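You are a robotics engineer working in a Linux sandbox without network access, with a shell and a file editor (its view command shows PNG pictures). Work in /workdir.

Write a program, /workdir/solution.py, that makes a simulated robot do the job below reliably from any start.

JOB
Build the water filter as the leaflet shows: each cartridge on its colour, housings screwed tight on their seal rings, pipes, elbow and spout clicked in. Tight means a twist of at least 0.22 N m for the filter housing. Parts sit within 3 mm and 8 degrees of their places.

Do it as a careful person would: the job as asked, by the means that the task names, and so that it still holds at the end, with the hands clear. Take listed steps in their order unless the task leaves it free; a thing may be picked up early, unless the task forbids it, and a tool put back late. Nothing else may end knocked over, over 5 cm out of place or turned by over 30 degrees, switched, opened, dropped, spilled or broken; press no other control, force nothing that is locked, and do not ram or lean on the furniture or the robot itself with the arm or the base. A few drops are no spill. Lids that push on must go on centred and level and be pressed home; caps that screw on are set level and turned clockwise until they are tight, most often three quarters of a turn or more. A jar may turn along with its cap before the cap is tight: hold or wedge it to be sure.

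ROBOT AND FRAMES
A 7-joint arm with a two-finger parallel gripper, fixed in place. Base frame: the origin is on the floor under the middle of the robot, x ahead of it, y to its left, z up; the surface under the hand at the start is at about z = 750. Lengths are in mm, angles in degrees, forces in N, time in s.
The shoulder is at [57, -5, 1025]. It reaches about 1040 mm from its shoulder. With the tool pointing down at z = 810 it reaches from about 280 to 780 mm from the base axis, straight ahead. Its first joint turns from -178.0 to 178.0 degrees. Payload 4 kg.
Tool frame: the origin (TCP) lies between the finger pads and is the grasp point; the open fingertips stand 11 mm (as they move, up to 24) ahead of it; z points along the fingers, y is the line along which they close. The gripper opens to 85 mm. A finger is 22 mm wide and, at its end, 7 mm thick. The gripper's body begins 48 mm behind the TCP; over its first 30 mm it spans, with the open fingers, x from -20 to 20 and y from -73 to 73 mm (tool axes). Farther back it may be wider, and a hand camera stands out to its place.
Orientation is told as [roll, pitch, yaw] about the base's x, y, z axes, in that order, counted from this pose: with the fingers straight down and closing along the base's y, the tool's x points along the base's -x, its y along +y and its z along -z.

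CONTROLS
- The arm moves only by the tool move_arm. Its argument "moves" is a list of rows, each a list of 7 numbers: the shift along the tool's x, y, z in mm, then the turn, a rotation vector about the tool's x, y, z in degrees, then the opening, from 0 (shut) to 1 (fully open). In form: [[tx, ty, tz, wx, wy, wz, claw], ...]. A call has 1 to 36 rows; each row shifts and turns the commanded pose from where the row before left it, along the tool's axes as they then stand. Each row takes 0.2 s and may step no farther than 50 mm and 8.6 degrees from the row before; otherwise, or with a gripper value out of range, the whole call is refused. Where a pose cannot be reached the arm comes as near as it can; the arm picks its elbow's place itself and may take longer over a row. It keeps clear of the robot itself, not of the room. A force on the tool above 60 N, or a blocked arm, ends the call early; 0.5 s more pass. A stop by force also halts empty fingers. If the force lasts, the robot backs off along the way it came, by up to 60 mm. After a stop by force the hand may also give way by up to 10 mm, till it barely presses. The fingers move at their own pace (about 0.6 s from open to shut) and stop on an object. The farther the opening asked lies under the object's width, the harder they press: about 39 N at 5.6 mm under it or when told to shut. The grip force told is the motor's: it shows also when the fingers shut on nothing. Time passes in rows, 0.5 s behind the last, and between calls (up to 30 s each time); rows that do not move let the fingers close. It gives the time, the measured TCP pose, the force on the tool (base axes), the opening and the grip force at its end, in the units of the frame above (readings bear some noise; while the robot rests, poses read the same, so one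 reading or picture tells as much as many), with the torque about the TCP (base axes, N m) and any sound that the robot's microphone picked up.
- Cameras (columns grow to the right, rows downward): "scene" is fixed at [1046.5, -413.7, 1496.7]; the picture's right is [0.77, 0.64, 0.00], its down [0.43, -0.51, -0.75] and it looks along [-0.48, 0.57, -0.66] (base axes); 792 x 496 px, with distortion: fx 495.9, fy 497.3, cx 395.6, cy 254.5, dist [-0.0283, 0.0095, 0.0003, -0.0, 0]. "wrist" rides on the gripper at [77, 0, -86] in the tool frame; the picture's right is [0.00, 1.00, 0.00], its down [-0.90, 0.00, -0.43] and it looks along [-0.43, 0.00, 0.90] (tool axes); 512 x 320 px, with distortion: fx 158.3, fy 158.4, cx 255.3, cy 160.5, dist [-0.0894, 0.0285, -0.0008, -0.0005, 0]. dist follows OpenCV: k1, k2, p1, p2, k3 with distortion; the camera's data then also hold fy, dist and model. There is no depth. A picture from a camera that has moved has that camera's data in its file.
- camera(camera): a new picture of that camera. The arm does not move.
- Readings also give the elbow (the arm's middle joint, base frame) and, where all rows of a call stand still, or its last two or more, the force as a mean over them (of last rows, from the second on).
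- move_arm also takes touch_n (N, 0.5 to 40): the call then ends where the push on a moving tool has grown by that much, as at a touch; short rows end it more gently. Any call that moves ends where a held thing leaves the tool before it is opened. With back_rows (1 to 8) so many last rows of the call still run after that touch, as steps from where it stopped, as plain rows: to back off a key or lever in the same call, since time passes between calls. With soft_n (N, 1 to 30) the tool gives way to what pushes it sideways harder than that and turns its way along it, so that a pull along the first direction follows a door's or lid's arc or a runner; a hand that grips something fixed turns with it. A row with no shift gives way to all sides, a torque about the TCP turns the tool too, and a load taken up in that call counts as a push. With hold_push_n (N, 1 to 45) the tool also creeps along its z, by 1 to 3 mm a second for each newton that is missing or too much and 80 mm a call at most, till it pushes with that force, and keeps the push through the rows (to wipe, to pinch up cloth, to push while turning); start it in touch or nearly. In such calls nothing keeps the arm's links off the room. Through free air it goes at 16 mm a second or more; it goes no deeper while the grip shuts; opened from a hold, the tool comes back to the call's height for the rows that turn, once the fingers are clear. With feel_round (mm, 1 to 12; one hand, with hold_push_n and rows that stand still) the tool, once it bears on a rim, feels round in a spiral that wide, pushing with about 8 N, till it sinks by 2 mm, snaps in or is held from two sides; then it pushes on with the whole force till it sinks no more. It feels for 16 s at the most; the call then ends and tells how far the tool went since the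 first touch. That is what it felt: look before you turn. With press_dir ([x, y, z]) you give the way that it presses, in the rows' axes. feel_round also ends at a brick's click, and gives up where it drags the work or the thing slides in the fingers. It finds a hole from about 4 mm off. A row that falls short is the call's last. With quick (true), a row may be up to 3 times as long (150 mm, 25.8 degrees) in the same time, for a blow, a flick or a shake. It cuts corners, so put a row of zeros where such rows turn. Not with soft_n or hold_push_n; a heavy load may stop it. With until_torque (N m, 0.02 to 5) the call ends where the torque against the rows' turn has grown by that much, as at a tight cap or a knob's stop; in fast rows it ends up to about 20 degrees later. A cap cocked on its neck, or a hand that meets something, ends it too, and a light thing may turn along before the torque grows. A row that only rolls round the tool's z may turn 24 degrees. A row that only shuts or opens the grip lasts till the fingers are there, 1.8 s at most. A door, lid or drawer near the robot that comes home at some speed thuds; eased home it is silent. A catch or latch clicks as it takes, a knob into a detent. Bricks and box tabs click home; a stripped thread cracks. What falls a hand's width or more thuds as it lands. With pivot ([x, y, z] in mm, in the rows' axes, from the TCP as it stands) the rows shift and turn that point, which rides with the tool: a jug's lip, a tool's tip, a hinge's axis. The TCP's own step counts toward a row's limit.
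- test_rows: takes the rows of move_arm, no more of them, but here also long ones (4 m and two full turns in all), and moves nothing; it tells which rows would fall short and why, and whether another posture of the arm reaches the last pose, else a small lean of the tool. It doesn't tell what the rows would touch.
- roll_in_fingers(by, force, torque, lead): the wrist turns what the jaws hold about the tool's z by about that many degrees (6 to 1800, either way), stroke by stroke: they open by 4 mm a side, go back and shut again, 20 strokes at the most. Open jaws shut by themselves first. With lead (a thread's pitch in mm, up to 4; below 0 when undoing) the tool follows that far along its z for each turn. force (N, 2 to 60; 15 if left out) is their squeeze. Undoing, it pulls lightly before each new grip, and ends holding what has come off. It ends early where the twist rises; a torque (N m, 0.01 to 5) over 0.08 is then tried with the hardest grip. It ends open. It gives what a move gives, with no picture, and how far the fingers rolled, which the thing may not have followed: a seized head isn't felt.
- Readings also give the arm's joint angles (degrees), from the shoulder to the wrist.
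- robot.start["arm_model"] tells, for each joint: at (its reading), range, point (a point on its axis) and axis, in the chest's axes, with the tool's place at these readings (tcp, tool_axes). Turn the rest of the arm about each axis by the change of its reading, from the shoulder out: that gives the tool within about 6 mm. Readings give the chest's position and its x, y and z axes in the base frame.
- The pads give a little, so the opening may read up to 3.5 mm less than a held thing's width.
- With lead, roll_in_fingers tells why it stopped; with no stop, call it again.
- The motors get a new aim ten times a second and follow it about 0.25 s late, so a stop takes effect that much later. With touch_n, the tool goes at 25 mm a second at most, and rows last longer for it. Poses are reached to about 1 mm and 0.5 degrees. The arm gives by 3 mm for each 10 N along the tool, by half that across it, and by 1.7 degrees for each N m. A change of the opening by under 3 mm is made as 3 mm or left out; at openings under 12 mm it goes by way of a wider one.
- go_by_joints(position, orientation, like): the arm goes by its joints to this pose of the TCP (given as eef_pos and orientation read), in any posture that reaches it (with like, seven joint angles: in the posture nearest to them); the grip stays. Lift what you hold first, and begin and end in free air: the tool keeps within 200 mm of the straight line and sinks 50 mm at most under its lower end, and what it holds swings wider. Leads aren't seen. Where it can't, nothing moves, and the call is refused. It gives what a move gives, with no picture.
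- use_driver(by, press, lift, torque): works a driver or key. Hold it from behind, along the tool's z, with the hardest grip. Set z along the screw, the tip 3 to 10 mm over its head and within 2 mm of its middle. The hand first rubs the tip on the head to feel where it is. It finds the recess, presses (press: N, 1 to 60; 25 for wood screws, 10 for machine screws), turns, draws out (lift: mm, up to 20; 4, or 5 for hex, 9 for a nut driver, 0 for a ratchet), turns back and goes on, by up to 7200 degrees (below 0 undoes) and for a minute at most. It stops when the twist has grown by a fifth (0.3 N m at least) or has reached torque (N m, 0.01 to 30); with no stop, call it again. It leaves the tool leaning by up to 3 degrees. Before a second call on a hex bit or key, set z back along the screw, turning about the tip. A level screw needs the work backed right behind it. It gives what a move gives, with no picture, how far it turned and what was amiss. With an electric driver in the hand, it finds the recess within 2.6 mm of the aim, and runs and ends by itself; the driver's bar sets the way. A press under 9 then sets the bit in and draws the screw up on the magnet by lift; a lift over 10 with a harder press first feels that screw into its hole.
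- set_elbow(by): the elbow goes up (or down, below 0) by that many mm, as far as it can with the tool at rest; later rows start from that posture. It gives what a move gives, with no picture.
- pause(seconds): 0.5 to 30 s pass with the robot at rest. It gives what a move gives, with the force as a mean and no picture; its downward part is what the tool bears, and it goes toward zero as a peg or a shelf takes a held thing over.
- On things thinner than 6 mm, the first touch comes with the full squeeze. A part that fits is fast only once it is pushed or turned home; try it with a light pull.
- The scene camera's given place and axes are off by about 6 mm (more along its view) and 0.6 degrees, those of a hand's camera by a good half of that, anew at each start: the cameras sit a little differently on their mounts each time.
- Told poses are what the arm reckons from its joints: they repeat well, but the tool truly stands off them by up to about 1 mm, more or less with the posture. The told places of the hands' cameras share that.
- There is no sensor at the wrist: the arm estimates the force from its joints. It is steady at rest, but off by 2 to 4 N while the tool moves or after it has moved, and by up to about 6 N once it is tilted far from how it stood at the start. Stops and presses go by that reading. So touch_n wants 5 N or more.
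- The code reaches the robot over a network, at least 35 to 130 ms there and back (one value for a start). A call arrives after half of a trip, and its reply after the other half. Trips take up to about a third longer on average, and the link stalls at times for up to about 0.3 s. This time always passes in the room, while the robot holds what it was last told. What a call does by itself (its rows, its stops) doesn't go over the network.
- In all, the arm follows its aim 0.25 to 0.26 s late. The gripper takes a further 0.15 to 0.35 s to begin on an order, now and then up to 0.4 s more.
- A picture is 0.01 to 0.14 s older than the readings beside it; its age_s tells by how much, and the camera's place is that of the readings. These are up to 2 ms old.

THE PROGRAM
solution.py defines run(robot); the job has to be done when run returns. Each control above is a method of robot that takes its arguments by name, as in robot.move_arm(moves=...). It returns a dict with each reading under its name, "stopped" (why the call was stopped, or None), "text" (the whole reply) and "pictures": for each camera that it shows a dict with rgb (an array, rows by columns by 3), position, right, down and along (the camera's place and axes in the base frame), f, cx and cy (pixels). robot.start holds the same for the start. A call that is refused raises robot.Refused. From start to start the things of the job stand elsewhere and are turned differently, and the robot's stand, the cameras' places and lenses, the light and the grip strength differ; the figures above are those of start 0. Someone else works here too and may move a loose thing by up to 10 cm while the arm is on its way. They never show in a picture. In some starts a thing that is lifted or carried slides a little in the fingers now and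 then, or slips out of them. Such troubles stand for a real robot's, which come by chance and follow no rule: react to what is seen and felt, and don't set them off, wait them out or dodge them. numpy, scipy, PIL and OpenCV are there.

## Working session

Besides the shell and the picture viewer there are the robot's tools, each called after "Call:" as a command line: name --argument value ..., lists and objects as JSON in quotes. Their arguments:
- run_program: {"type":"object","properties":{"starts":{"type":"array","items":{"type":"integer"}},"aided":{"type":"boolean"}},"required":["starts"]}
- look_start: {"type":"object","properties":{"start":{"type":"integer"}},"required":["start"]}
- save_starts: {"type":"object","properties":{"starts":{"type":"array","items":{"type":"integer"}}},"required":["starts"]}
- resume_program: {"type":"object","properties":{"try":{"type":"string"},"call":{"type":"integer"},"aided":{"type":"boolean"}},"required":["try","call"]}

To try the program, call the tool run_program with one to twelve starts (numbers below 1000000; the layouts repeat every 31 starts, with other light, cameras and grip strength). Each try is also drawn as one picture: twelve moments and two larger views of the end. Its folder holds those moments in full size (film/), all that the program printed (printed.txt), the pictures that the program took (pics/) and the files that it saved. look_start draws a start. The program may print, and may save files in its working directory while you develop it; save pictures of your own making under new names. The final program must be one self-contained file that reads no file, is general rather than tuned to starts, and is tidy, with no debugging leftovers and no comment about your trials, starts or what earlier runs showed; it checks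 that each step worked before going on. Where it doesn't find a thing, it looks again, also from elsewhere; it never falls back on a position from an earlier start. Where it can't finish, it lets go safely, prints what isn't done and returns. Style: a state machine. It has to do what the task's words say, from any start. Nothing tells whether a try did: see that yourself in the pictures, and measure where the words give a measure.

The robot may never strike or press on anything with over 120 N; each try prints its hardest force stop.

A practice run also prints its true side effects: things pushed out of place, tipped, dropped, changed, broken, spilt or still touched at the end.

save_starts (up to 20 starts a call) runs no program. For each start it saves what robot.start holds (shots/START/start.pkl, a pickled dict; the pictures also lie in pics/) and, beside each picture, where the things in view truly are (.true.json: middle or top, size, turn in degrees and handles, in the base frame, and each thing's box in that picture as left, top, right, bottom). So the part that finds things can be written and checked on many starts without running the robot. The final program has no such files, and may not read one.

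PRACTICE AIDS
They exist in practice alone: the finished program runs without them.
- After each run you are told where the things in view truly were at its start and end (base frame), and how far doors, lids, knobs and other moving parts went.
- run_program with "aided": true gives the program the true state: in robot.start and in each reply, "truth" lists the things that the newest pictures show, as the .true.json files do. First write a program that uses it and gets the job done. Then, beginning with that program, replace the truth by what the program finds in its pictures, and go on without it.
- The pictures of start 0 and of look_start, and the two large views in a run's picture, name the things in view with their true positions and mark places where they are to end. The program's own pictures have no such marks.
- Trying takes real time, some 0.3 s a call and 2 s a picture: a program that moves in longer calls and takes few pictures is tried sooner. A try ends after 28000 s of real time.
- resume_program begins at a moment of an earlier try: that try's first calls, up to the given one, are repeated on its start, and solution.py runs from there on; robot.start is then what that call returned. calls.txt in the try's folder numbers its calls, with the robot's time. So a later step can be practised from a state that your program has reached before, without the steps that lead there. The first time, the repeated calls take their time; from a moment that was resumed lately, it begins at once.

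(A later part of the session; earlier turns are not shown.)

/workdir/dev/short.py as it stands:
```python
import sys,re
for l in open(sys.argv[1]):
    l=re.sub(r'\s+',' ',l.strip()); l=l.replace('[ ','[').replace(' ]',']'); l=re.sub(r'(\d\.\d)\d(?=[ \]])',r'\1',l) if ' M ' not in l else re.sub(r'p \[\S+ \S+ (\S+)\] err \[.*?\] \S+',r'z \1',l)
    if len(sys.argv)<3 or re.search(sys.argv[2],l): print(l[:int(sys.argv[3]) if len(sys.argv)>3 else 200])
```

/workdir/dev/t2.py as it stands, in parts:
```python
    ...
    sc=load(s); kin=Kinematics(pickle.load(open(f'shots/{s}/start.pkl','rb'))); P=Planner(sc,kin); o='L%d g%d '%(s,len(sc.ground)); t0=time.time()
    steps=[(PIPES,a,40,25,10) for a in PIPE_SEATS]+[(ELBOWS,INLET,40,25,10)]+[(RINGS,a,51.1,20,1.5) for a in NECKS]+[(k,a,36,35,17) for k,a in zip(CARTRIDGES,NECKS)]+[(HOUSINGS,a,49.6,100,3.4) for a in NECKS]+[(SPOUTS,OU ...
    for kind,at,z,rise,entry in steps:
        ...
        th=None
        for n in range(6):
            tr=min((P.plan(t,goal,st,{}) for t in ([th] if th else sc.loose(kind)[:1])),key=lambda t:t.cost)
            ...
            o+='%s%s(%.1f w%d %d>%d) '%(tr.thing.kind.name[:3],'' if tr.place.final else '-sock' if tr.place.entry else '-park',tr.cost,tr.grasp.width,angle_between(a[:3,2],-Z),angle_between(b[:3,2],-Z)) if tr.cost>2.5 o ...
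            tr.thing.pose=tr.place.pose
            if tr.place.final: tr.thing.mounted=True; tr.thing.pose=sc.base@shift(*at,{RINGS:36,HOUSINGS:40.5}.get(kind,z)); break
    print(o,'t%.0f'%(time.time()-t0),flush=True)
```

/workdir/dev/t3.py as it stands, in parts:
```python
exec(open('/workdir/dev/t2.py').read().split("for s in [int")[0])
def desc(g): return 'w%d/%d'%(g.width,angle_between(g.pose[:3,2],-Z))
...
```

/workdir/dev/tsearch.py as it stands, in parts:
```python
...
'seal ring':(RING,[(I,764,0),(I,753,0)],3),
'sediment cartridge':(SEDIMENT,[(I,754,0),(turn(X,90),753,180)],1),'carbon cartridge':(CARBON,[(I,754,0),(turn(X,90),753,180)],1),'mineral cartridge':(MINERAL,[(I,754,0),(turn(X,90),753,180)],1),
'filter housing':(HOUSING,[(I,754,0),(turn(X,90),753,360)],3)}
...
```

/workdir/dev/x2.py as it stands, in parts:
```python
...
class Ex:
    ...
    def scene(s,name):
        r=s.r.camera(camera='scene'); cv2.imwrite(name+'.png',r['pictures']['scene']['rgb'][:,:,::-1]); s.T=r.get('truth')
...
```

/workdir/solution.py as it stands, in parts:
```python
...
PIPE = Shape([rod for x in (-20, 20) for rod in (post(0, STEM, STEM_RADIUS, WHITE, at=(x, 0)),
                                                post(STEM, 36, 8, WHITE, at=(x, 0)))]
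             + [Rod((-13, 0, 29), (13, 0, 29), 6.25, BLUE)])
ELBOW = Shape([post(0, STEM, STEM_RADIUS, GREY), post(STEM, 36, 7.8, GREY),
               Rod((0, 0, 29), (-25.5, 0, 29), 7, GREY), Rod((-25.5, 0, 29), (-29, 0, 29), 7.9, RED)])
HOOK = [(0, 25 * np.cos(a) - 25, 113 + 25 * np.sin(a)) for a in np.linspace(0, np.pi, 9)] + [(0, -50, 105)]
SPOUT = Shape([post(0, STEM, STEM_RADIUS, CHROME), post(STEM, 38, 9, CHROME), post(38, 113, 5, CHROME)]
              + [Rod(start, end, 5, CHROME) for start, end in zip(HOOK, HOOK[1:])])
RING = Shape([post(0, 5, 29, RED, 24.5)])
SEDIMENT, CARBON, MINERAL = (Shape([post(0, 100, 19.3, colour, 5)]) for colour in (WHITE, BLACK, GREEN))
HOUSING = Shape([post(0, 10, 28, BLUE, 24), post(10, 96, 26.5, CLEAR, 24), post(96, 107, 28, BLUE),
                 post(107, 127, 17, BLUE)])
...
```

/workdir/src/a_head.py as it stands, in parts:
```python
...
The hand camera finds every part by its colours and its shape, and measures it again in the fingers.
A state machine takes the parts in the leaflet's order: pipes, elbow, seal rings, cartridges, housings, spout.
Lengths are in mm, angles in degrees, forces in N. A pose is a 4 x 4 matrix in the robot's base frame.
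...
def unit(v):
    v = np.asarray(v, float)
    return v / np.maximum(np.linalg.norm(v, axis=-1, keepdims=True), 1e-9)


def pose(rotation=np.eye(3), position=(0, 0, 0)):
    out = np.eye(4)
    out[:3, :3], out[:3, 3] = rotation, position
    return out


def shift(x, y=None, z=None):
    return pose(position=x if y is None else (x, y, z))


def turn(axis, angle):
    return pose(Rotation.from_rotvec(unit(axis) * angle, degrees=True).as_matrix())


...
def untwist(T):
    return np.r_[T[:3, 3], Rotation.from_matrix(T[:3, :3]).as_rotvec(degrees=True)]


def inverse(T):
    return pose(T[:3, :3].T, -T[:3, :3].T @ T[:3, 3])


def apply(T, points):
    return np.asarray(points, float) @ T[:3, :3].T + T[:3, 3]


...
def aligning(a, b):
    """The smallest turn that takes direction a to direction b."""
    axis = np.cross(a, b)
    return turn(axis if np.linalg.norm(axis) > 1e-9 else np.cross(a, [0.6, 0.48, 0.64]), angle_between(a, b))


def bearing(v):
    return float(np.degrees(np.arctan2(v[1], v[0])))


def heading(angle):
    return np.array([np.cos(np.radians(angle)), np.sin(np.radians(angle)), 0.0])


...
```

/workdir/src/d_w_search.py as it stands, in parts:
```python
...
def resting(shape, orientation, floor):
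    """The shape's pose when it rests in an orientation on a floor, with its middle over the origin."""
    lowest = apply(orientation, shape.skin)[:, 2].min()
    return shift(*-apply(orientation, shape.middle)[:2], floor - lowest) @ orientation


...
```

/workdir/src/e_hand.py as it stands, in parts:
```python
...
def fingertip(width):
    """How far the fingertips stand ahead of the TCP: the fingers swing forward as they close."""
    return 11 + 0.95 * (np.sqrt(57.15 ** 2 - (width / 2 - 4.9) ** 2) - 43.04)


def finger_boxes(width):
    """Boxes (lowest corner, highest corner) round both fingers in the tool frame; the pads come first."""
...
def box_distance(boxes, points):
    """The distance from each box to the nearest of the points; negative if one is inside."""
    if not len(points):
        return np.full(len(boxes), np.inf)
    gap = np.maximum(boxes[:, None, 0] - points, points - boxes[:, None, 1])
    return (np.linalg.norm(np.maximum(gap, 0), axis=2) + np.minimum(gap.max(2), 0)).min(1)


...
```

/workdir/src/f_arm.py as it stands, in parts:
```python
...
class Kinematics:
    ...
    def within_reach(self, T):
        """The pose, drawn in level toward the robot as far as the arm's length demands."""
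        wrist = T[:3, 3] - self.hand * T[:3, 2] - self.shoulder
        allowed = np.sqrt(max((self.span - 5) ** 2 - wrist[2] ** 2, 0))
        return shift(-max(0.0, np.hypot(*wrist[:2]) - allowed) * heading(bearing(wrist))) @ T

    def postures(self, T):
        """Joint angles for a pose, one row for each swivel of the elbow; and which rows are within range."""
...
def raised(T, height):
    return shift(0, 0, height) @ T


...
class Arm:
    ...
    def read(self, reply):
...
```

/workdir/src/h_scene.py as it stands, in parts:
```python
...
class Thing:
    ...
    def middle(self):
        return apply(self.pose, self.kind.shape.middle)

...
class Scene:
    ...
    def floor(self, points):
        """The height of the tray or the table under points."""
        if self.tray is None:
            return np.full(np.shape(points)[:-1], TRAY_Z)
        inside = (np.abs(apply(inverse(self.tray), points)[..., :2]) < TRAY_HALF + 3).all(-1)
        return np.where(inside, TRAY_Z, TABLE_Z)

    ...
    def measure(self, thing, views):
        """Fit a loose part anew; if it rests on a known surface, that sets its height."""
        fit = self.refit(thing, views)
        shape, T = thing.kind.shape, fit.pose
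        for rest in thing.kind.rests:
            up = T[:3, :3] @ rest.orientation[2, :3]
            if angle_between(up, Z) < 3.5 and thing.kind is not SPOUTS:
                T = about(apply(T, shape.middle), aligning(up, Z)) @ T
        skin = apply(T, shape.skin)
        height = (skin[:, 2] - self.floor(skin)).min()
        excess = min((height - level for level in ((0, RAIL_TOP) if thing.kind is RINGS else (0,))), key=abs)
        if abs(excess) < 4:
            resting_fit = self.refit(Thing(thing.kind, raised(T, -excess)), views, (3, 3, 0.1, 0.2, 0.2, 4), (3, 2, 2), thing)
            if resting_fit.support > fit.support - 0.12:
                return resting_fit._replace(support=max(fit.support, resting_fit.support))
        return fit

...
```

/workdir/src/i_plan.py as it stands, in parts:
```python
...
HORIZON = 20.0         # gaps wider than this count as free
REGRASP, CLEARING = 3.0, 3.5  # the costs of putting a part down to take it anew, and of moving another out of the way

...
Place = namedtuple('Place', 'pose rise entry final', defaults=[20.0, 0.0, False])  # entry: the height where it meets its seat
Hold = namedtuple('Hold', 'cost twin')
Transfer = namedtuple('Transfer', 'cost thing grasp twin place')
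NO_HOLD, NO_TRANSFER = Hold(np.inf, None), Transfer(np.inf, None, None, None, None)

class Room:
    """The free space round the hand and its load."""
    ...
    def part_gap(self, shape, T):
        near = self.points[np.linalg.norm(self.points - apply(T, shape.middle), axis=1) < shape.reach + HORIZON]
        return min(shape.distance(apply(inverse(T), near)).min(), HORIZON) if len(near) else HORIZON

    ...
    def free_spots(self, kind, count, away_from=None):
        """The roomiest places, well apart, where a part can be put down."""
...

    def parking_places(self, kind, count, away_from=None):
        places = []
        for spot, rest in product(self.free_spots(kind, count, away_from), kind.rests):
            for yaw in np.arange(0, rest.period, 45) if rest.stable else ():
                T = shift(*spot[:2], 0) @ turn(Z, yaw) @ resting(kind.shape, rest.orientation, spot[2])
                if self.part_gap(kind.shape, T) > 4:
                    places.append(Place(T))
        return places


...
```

```bash
cd /workdir; cat > src/g_kinds.py <<'E'
# ---------------------------------------------------------------------------------------------- kinds of parts

Grasp = namedtuple('Grasp', 'pose width opening cost')  # pose: the tool in the part's frame
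Handle = namedtuple('Handle', 'point axis width endwise', defaults=[False])  # a rod, to be pinched across or by its ends
Rest = namedtuple('Rest', 'orientation period')  # a way to lie, and the yaw after which that looks the same


def pinches(closing, width, lows, tilts, depths=(11,), at=(0, 0), play=10.0, cost=0.0):
    """Grasps on an upright line of a part, closing along the bearing `closing`.

    The pads touch the line from a height in `lows` upward and pass it by one of `depths`; the tool leans by one of
    `tilts` from straight down.
    """
    across, side = heading(closing), heading(closing + 90)
    grasps = {}
    for low, tilt, depth, roll in product(lows, tilts, depths, (1, -1)):
        sine, cosine = np.sin(np.radians(abs(tilt))), np.cos(np.radians(tilt))
        ahead = min(depth - 11 * cosine, 12 * sine)
        entry = max(-ahead * sine / max(cosine, 1e-3), (ahead * cosine - 11) / max(sine, 1e-3))
        toward = side if tilt >= 0 else -side
        approach = sine * toward - cosine * Z
        tip = np.array([*at, low - entry]) + ahead * toward
        tool = pose(np.array([np.cross(roll * across, approach), roll * across, approach]).T, tip - fingertip(width) * approach)
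        grasps[low, tilt, round(ahead), roll] = Grasp(tool, width, width + play, cost + 0.25 * max(0, 9 - depth))
    return list(grasps.values())


@dataclass(eq=False)
class Kind:
    name: str
    shape: Shape
    count: int
    twins: list  # turns that leave the part looking the same
    rests: list
    grasps: list
    handles: tuple = ()

    def __post_init__(self):
        self.round = len(self.twins) > 2
        self.grasps = self.fitting(self.grasps)

    def fitting(self, grasps):
        """The grasps in which the open fingers clear the part."""
        return [grasp for grasp in grasps
                if box_distance(finger_boxes(grasp.opening), apply(inverse(grasp.pose), self.shape.skin)).min() > 1.5]

    def grasps_for(self, T):
        """The standard grasps, and those on the handles that suit the way the part lies."""
        grasps, down = [], -T[2, :3]
        for handle, sense in product(self.handles, (1, -1)):
            if abs(down @ handle.axis) < 0.75:
                level = unit(np.cross(down, handle.axis))
                line = sense * (level if handle.endwise else np.array(handle.axis, float))
                under = unit(down - line * (down @ line)) if not handle.endwise else unit(np.cross(handle.axis, level))
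                frame = pose(np.array([np.cross(under, line), under, line]).T, handle.point)
                for tilt, depth in product((35, 45, 60, 75, 90)[:5 if sense > 0 else 4], DEPTHS[:2]):
                    half = min(11, depth / max(np.sin(np.radians(2 * tilt)), 1e-3))
                    grasps += [grasp._replace(pose=frame @ grasp.pose)
                               for grasp in pinches(0, handle.width, (-half,), (tilt,), (depth,), cost=0.8) if grasp.pose[1, 0] < 0.3]
        return self.grasps + self.fitting(grasps)


def turns(count):
    return [turn(Z, 360 * k / count) for k in range(count)]


UPRIGHT = np.eye(4)
LEANS = np.arange(0, 91, 15)
BOTH_WAYS = np.arange(-90, 91, 15)
DEPTHS = (4.5, 6.5, 11)

PIPES = Kind('pipe', PIPE, 2, turns(2), [Rest(UPRIGHT, 180), Rest(turn(X, 90), 360)],
             pinches(0, 56, (19,), LEANS, DEPTHS) + pinches(90, 15.8, (19,), (-30, -15, 0, 15, 30), at=(20, 0), cost=5),
             [Handle((0, 0, 23), X, 56, True)] + [Handle((x, 0, 10), Z, 15.8) for x in (-20, 20)]
             + [Handle((x, 0, 18.5), Z, 37, True) for x in (-20, 20)])
ELBOWS = Kind('elbow', ELBOW, 1, turns(1), [Rest(turn(X, 90), 360), Rest(turn(X, -90), 360), Rest(UPRIGHT, 360)],
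              pinches(90, 15.8, (19,), (-45, -30, -15, 0, 15, 30, 45))
              + pinches(0, 36.9, (20,), BOTH_WAYS, DEPTHS, at=(-10.5, 0), cost=0.3),
              [Handle((0, 0, 9), Z, 15.8), Handle((0, 0, 15), Z, 15.8), Handle((-21, 0, 29), X, 15),
               Handle((0, 0, 18.5), Z, 37, True), Handle((-10.5, 0, 29), X, 36.9, True)])
SPOUTS = Kind('spout', SPOUT, 1, turns(1), [Rest(turn(Y, 90), 360), Rest(turn(Y, -90), 360), Rest(UPRIGHT, 360)],
              pinches(90, 10, (60, 80), BOTH_WAYS, DEPTHS, play=14)
              + pinches(90, 18, (20,), BOTH_WAYS, DEPTHS, cost=0.5)
              + pinches(0, 10, (80, 100), BOTH_WAYS, play=14),
              [Handle((0, 0, 25), Z, 18)] + [Handle((0, 0, z), Z, 10) for z in (60, 90)]
              + [Handle(HOOK[k], unit(np.subtract(HOOK[k + 1], HOOK[k - 1])), 12) for k in range(1, 8)])
RINGS = Kind('seal ring', RING, 3, turns(24), [Rest(UPRIGHT, 1)],
             pinches(0, 6.8, (1.5,), (0,), at=(26.65, 0), play=14)
             + pinches(0, 6.8, (2.0,), (-12, 12), (6,), at=(26.65, 0), play=14, cost=2))
CARTRIDGES = [Kind(name, shape, 1, turns(24), [Rest(UPRIGHT, 1), Rest(turn(X, 90), 180)],
                   pinches(0, 38.6, (75,), LEANS, play=14) + pinches(0, 38.6, (45,), (75, 90), play=14))
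              for name, shape in (('sediment cartridge', SEDIMENT), ('carbon cartridge', CARBON), ('mineral cartridge', MINERAL))]
HOUSINGS = Kind('housing', HOUSING, 3, turns(24), [Rest(UPRIGHT, 1), Rest(turn(X, 90), 360)],
                pinches(0, 33.8, (109,), (0, 10, 20), play=14) + pinches(0, 33.8, (112,), (30, 38, 45, 52, 60), play=14)
                + pinches(0, 53.6, (60,), (75, 90), play=14, cost=1))
KINDS = [HOUSINGS, *CARTRIDGES, RINGS, PIPES, ELBOWS, SPOUTS]


E
python3 - <<'E'
p='src/i_plan.py'; s=open(p).read()
a=s.index("    def parking_places(")
s=s[:a]+'''    def parking_places(self, kind, T, count, away_from=None):
        """Places to put down a part that is now turned like T: each as it will come to rest, and as it is held now."""
        rest = max(kind.rests, key=lambda rest: (rest.orientation[2, 2] * T[2, 2] + 1 - rest.orientation[2, 2] - abs(T[2, 2]) * (1 - rest.orientation[2, 2])
                                                 if kind.round else rest.orientation[2, :3] @ T[2, :3]))
        as_held = rest.orientation @ aligning(T[2, :3], rest.orientation[2, :3])
        pairs = []
        for spot, yaw in product(self.free_spots(kind, count, away_from), np.arange(0, rest.period, 45)):
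            poses = [shift(*spot[:2], 0) @ turn(Z, yaw) @ resting(kind.shape, orientation, spot[2] + drop)
                     for orientation, drop in ((rest.orientation, 0), (as_held, 2))]
            if self.part_gap(kind.shape, poses[0]) > 4:
                pairs.append([Place(each) for each in poses])
        return pairs


class Planner:
    """Chooses the next transfer that brings a part nearer to its goal: directly, by way of a new grasp, or after
    another part has been moved out of the way."""

    def __init__(self, scene, kinematics):
        self.scene, self.kinematics = scene, kinematics
        self.failed = []  # (kind, grasp) of picks that went wrong

    def room(self, *without):
        return Room(self.scene, self.kinematics, *without)

    def doubt(self, kind, grasp):
        return 2.5 * sum(kind is other and np.abs(untwist(inverse(bad.pose) @ grasp.pose)).max() < 8 for other, bad in self.failed)

    def starts(self, thing, grasps, *without):
        """How each grasp can take the part where it is."""
        room, place = self.room(thing, *without), Place(thing.pose, 40.0 if thing.kind is SPOUTS else 20.0)
        return [room.hold(thing.kind, place, grasp) for grasp in grasps]

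    def cheapest(self, thing, grasps, starts, routes):
        options = [Transfer(hold.cost + grasp.cost + route.cost + self.doubt(thing.kind, grasp), thing, grasp, hold.twin, route.place)
                   for grasp, hold, route in zip(grasps, starts, routes) if np.isfinite(hold.cost + route.cost)]
        return min(options, key=lambda transfer: transfer.cost, default=NO_TRANSFER)

    @staticmethod
    def route(room, kind, place, grasp, onward=0.0):
        cost, twin = room.hold(kind, place, grasp)
        return NO_ROUTE if twin is None else Route(cost + onward, place._replace(pose=place.pose @ twin))

    def by_way_of(self, room, kind, grasps, routes, stops, usable, limit=np.inf):
        """The routes, bettered for the usable grasps by leaving the part at a stop and taking it anew.

        A stop lists the place where the part comes to rest, then any others at which it may be let go for that.
        """
        better = list(routes)
        takers = sorted(zip(kind.grasps, routes), key=lambda pair: pair[0].cost + pair[1].cost)
        for stop in stops:
            onward = limit
            for grasp, route in takers:
                if grasp.cost + route.cost < onward:
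                    onward = min(onward, room.hold(kind, stop[0], grasp).cost + grasp.cost + route.cost)
            for i, (k, place) in product(usable, enumerate(stop)):
                if onward + REGRASP + k < better[i].cost:
                    better[i] = min(better[i], self.route(room, kind, place, grasps[i], onward + REGRASP + k), key=lambda r: r.cost)
        return better

    def aside(self, thing, away_from):
        """The transfer that takes a part to a free spot."""
        room, grasps = self.room(thing), thing.kind.grasps_for(thing.pose)
        starts = self.starts(thing, grasps)
        usable = [i for i, hold in enumerate(starts) if hold.twin is not None]
        stops = room.parking_places(thing.kind, thing.pose, 2, away_from)
        routes = self.by_way_of(room, thing.kind, grasps, [NO_ROUTE] * len(grasps), stops, usable, 0.0)
        return self.cheapest(thing, grasps, starts, routes)

    def plan(self, thing, goal, stations):
        """stations: places where the part can stand upright for a new grasp."""
        kind, room, grasps = thing.kind, self.room(thing), thing.kind.grasps_for(thing.pose)
        starts = self.starts(thing, grasps)
        usable = [i for i, hold in enumerate(starts) if hold.twin is not None]
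        routes = [self.route(room, kind, goal, grasp) for grasp in kind.grasps] + [NO_ROUTE] * (len(grasps) - len(kind.grasps))
        best = self.cheapest(thing, grasps, starts, routes)
        stops = [[place] for place in stations if room.part_gap(kind.shape, raised(place.pose, place.entry + 8)) > 5]
        if stops and best.cost > REGRASP + 2:
            routes = self.by_way_of(room, kind, grasps, routes, stops, range(len(kind.grasps)))
            best = self.cheapest(thing, grasps, starts, routes)
        if best.cost > (REGRASP + 2) * (2 if stops else 1):
            parked = self.by_way_of(room, kind, grasps, routes, room.parking_places(kind, thing.pose, 3), usable, DETOUR)
            best = self.cheapest(thing, grasps, starts, parked)
        return self.after_clearing(thing, grasps, routes, best)

    def after_clearing(self, thing, grasps, routes, best):
        """The first move of a cheaper plan that takes neighbours out of the way, if there is one."""
        near = sorted((other for other in self.scene.things if other is not thing and not other.mounted),
                      key=lambda other: np.linalg.norm(other.middle[:2] - thing.middle[:2]))[:4]
        routes = [route._replace(cost=min(route.cost, DETOUR)) for route in routes]
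        ideal = self.cheapest(thing, grasps, self.starts(thing, grasps, *near), routes).cost if best.cost > REGRASP else np.inf
        for group in (group for size in (1, 2, 3) for group in combinations(near, size)):
            if ideal + REGRASP * len(group) < best.cost:
                cost = self.cheapest(thing, grasps, self.starts(thing, grasps, *group), routes).cost + REGRASP * (len(group) - 1)
                if cost + REGRASP < best.cost:
                    clearing = min((self.aside(other, thing.middle) for other in group), key=lambda transfer: transfer.cost)
                    best = min(best, clearing._replace(cost=cost + clearing.cost), key=lambda transfer: transfer.cost)
        return best


'''
s=s.replace('''rest = max(kind.rests, key=lambda rest: (rest.orientation[2, 2] * T[2, 2] + 1 - rest.orientation[2, 2] - abs(T[2, 2]) * (1 - rest.orientation[2, 2])
                                                 if kind.round else rest.orientation[2, :3] @ T[2, :3]))''','''rest = max(kind.rests, key=lambda rest: rest.orientation[2, :3] @ T[2, :3])''')
s=s.replace("REGRASP, CLEARING = 3.0, 3.5  # the costs of putting a part down to take it anew, and of moving another out of the way",
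"REGRASP = 3.0          # the cost of putting a part down and taking one anew\nDETOUR = 16.0          # the cost taken for the rest of a way that is not worked out yet")
s=s.replace("Transfer = namedtuple(","Route = namedtuple('Route', 'cost place')\nTransfer = namedtuple(")
s=s.replace("NO_HOLD, NO_TRANSFER = Hold(np.inf, None), ","NO_HOLD, NO_ROUTE, NO_TRANSFER = Hold(np.inf, None), Route(np.inf, None), ")
open(p,'w').write(s)
p='src/f_arm.py'; s=open(p).read()
s=s.replace('''        """The pose, drawn in level toward the robot as far as the arm's length demands."""''','''        """The pose, drawn in level toward the robot as far as the arm's length and its wrist's range demand."""''')
s=s.replace('''        return shift(-max(0.0, np.hypot(*wrist[:2]) - allowed) * heading(bearing(wrist))) @ T
''','''        inward = -heading(bearing(wrist))
        drawn = [shift((max(0.0, np.hypot(*wrist[:2]) - allowed) + more) * inward) @ T for more in range(0, 180, 30)]
        return next((each for each in drawn if self.postures(each)[1].any()), drawn[0])
''')
open(p,'w').write(s)
p='src/h_scene.py'; s=open(p).read()
s=s.replace('''        shape, T = thing.kind.shape, fit.pose
''','''        shape, T = thing.kind.shape, thing.kind.squared(fit.pose)
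        fit = fit._replace(pose=T)
''')
open(p,'w').write(s)
p='src/g_kinds.py'; s=open(p).read()
s=s.replace('''    def grasps_for(self, T):''','''    def squared(self, T):
        """Of a part's twin poses, the one nearest to its listed way of lying."""
        if self.round:
            return T @ turn(Z, np.degrees(np.arctan2(-T[2, 0], T[2, 1])))
        return max((T @ twin for twin in self.twins), key=lambda each: each[2, 1])

    def grasps_for(self, T):''')
open(p,'w').write(s)
p='dev/t2.py'; s=open(p).read(); s=s.replace("st,{})","st)").replace("51.1,20,1.5","52.9,20,0")
s=s.replace("            tr.thing.pose=tr.place.pose\n","""            tr.thing.pose=tr.place.pose
            if not tr.place.final and not tr.place.entry:
                k=tr.thing.kind; T=k.squared(tr.thing.pose); r=max(k.rests,key=lambda r:r.orientation[2,:3]@T[2,:3]); R=pose(T[:3,:3])@aligning(r.orientation[2,:3],T[2,:3]); m=tr.thing.middle
                tr.thing.pose=shift(*m[:2],0)@resting(k.shape,R,sc.floor(m))
""").replace("for n in range(6)","for n in range(7)")
open(p,'w').write(s)
E
(python3 dev/t2.py 1 3 5 6 14 > /tmp/a.txt 2>&1 &  python3 dev/t2.py 16 20 22 24 26 > /tmp/b.txt 2>&1; wait); cat /tmp/a.txt /tmp/b.txt
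```

```text
L1 g896 elb-park(11.0 w15 10>10) elb(5.0 w36 59>30) spo-park(16.1 w12 33>30) spo-sock(8.4 w10 59>30) spo(0.9 w10 15>15)  t17
L3 g879 pip-park(8.3 w37 15>3) pip(3.6 w56 45>44) elb-park(12.7 w36 20>14) elb-sock(7.5 w36 45>44) elb(0.3 w15 0>0) spo-sock(7.2 w10 33>59) spo(0.2 w10 0>0)  t35
L5 g884 pip-park(9.0 w56 0>0) pip(4.0 w56 59>30) elb-park(9.7 w37 15>11) elb(4.4 w36 59>30)  t19
L6 g910 elb-sock(8.3 w36 53>44) elb(0.3 w15 0>0) spo-park(10.6 w12 14>15) spo(4.6 w18 59>30)  t25
L14 g898 pip(6.5 w56 28>59) elb-sock(8.2 w36 51>44) elb(0.3 w15 0>0) spo-sock(6.1 w10 28>59) spo(0.1 w10 0>0)  t21
L16 g889 pip(6.0 w15 15>15) elb-park(13.1 w15 6>6) elb-sock(7.6 w36 45>44) elb(0.5 w36 0>0) spo:NONE  t21
L20 g899 elb-park(14.2 w36 15>15) elb-sock(7.4 w36 45>44) elb(0.2 w15 0>0) spo-sock(7.8 w18 33>59) spo(0.4 w10 0>0)  t22
L22 g892 elb-park(12.7 w36 6>0) elb-sock(7.3 w36 29>59) elb(0.3 w15 0>0) sea(2.5 w6 0>0) spo-park(14.4 w12 39>39) spo-sock(7.0 w10 29>59) spo(0.4 w10 14>14)  t27
L24 g905 elb-park(13.3 w15 20>20) elb-sock(7.4 w36 45>44) elb(0.3 w15 0>0) spo-park(15.6 w12 40>40) spo-sock(7.1 w10 29>59) spo(0.4 w10 14>14)  t28
L26 g910 min-park(4.4 w38 0>0) pip(1.4 w56 30>30) elb-park(10.6 w37 16>13) elb(4.6 w36 59>30) spo-park(12.3 w12 1>1) spo-sock(6.8 w10 29>59) spo(0.1 w10 0>0)  t45
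```

```bash
cd /workdir
ls runs; grep -l snap runs/*/log.txt; f=$(grep -l snap runs/*/log.txt | head -1); grep -B14 -A4 snap $f | python3 dev/short.py /dev/stdin . 170 | head -40
```

```text
003_start5
004_start0
005_start18
005_start29
006_start1
006_start14
006_start16
006_start20
006_start22
006_start24
006_start26
006_start3
006_start5
006_start6
007_start29
008_start29
008_start60
008_start91
009_start29
009_start60
runs/007_start29/log.txt
corr t 59.5 z 843.8 F [0.2 1.4 -0.1] M [-0.15 0.02 0.27] w 56.0 33.7
left [-0.5 -0.1 -0.2 -0.0 0.0 -0.0]
corr t 60.5 z 843.5 F [-0.5 1.5 1.8] M [-0.07 0. 0.32] w 56.0 33.8
left [-0.1 -0.3 0.0 -0.0 0.0 -0.0]
ins t 61.7 z 843.1 F [-0.05 1.86 4.13] M [-0.11 0.02 0.32] w 56.0 33.0
ins t 62.9 z 841.6 F [0.29 1.63 3.39] M [-0.01 -0.21 0.26] w 56.0 33.6
ins t 64.0 z 841.3 F [-0.28 1.82 5.44] M [-0.01 -0.22 0.29] w 56.0 34.0
ins t 65.2 z 839.8 F [0.29 1.49 6.16] M [-0.14 -0.04 0.28] w 56.0 33.9
ins t 66.3 z 837.9 F [0.89 1.31 6.16] M [-0.07 0.06 0.35] w 56.0 33.8
ins t 67.5 z 837.4 F [0.46 0.98 7.91] M [-0.13 0.13 0.34] w 56.0 34.2
ins t 68.7 z 836.7 F [-0.52 0.61 9.21] M [-0.15 0.05 0.34] w 56.0 33.9
ins t 69.8 z 836.3 F [-0.86 0.09 11.12] M [-0.12 0.16 0.34] w 56.0 33.8
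ins t 71.0 z 836.1 F [-1.18 0.33 13.2] M [-0.27 0.19 0.32] w 56.0 33.6
ins t 72.2 z 835.6 F [-1.99 -0.02 14.92] M [-0.26 0.17 0.33] w 56.0 34.3
ins t 73.3 z 831.9 F [-0.77 0.32 12.61] M [-0.15 0.27 0.26] w 56.0 33.9 {'heard': 'snap'}
ins t 74.5 z 831.8 F [-0.91 1.13 13.91] M [-0.2 0.25 0.39] w 56.0 34.0
ins t 75.7 z 831.8 F [-1.84 0.53 17.47] M [-0.15 0.32 0.34] w 56.0 34.4
ins t 76.8 z 831.8 F [-2.32 0.22 19.24] M [-0.27 0.23 0.33] w 56.0 33.7
ins t 78.0 z 831.7 F [-3.26 -0.44 22.85] M [-0.21 0.28 0.37] w 56.0 34.0
```

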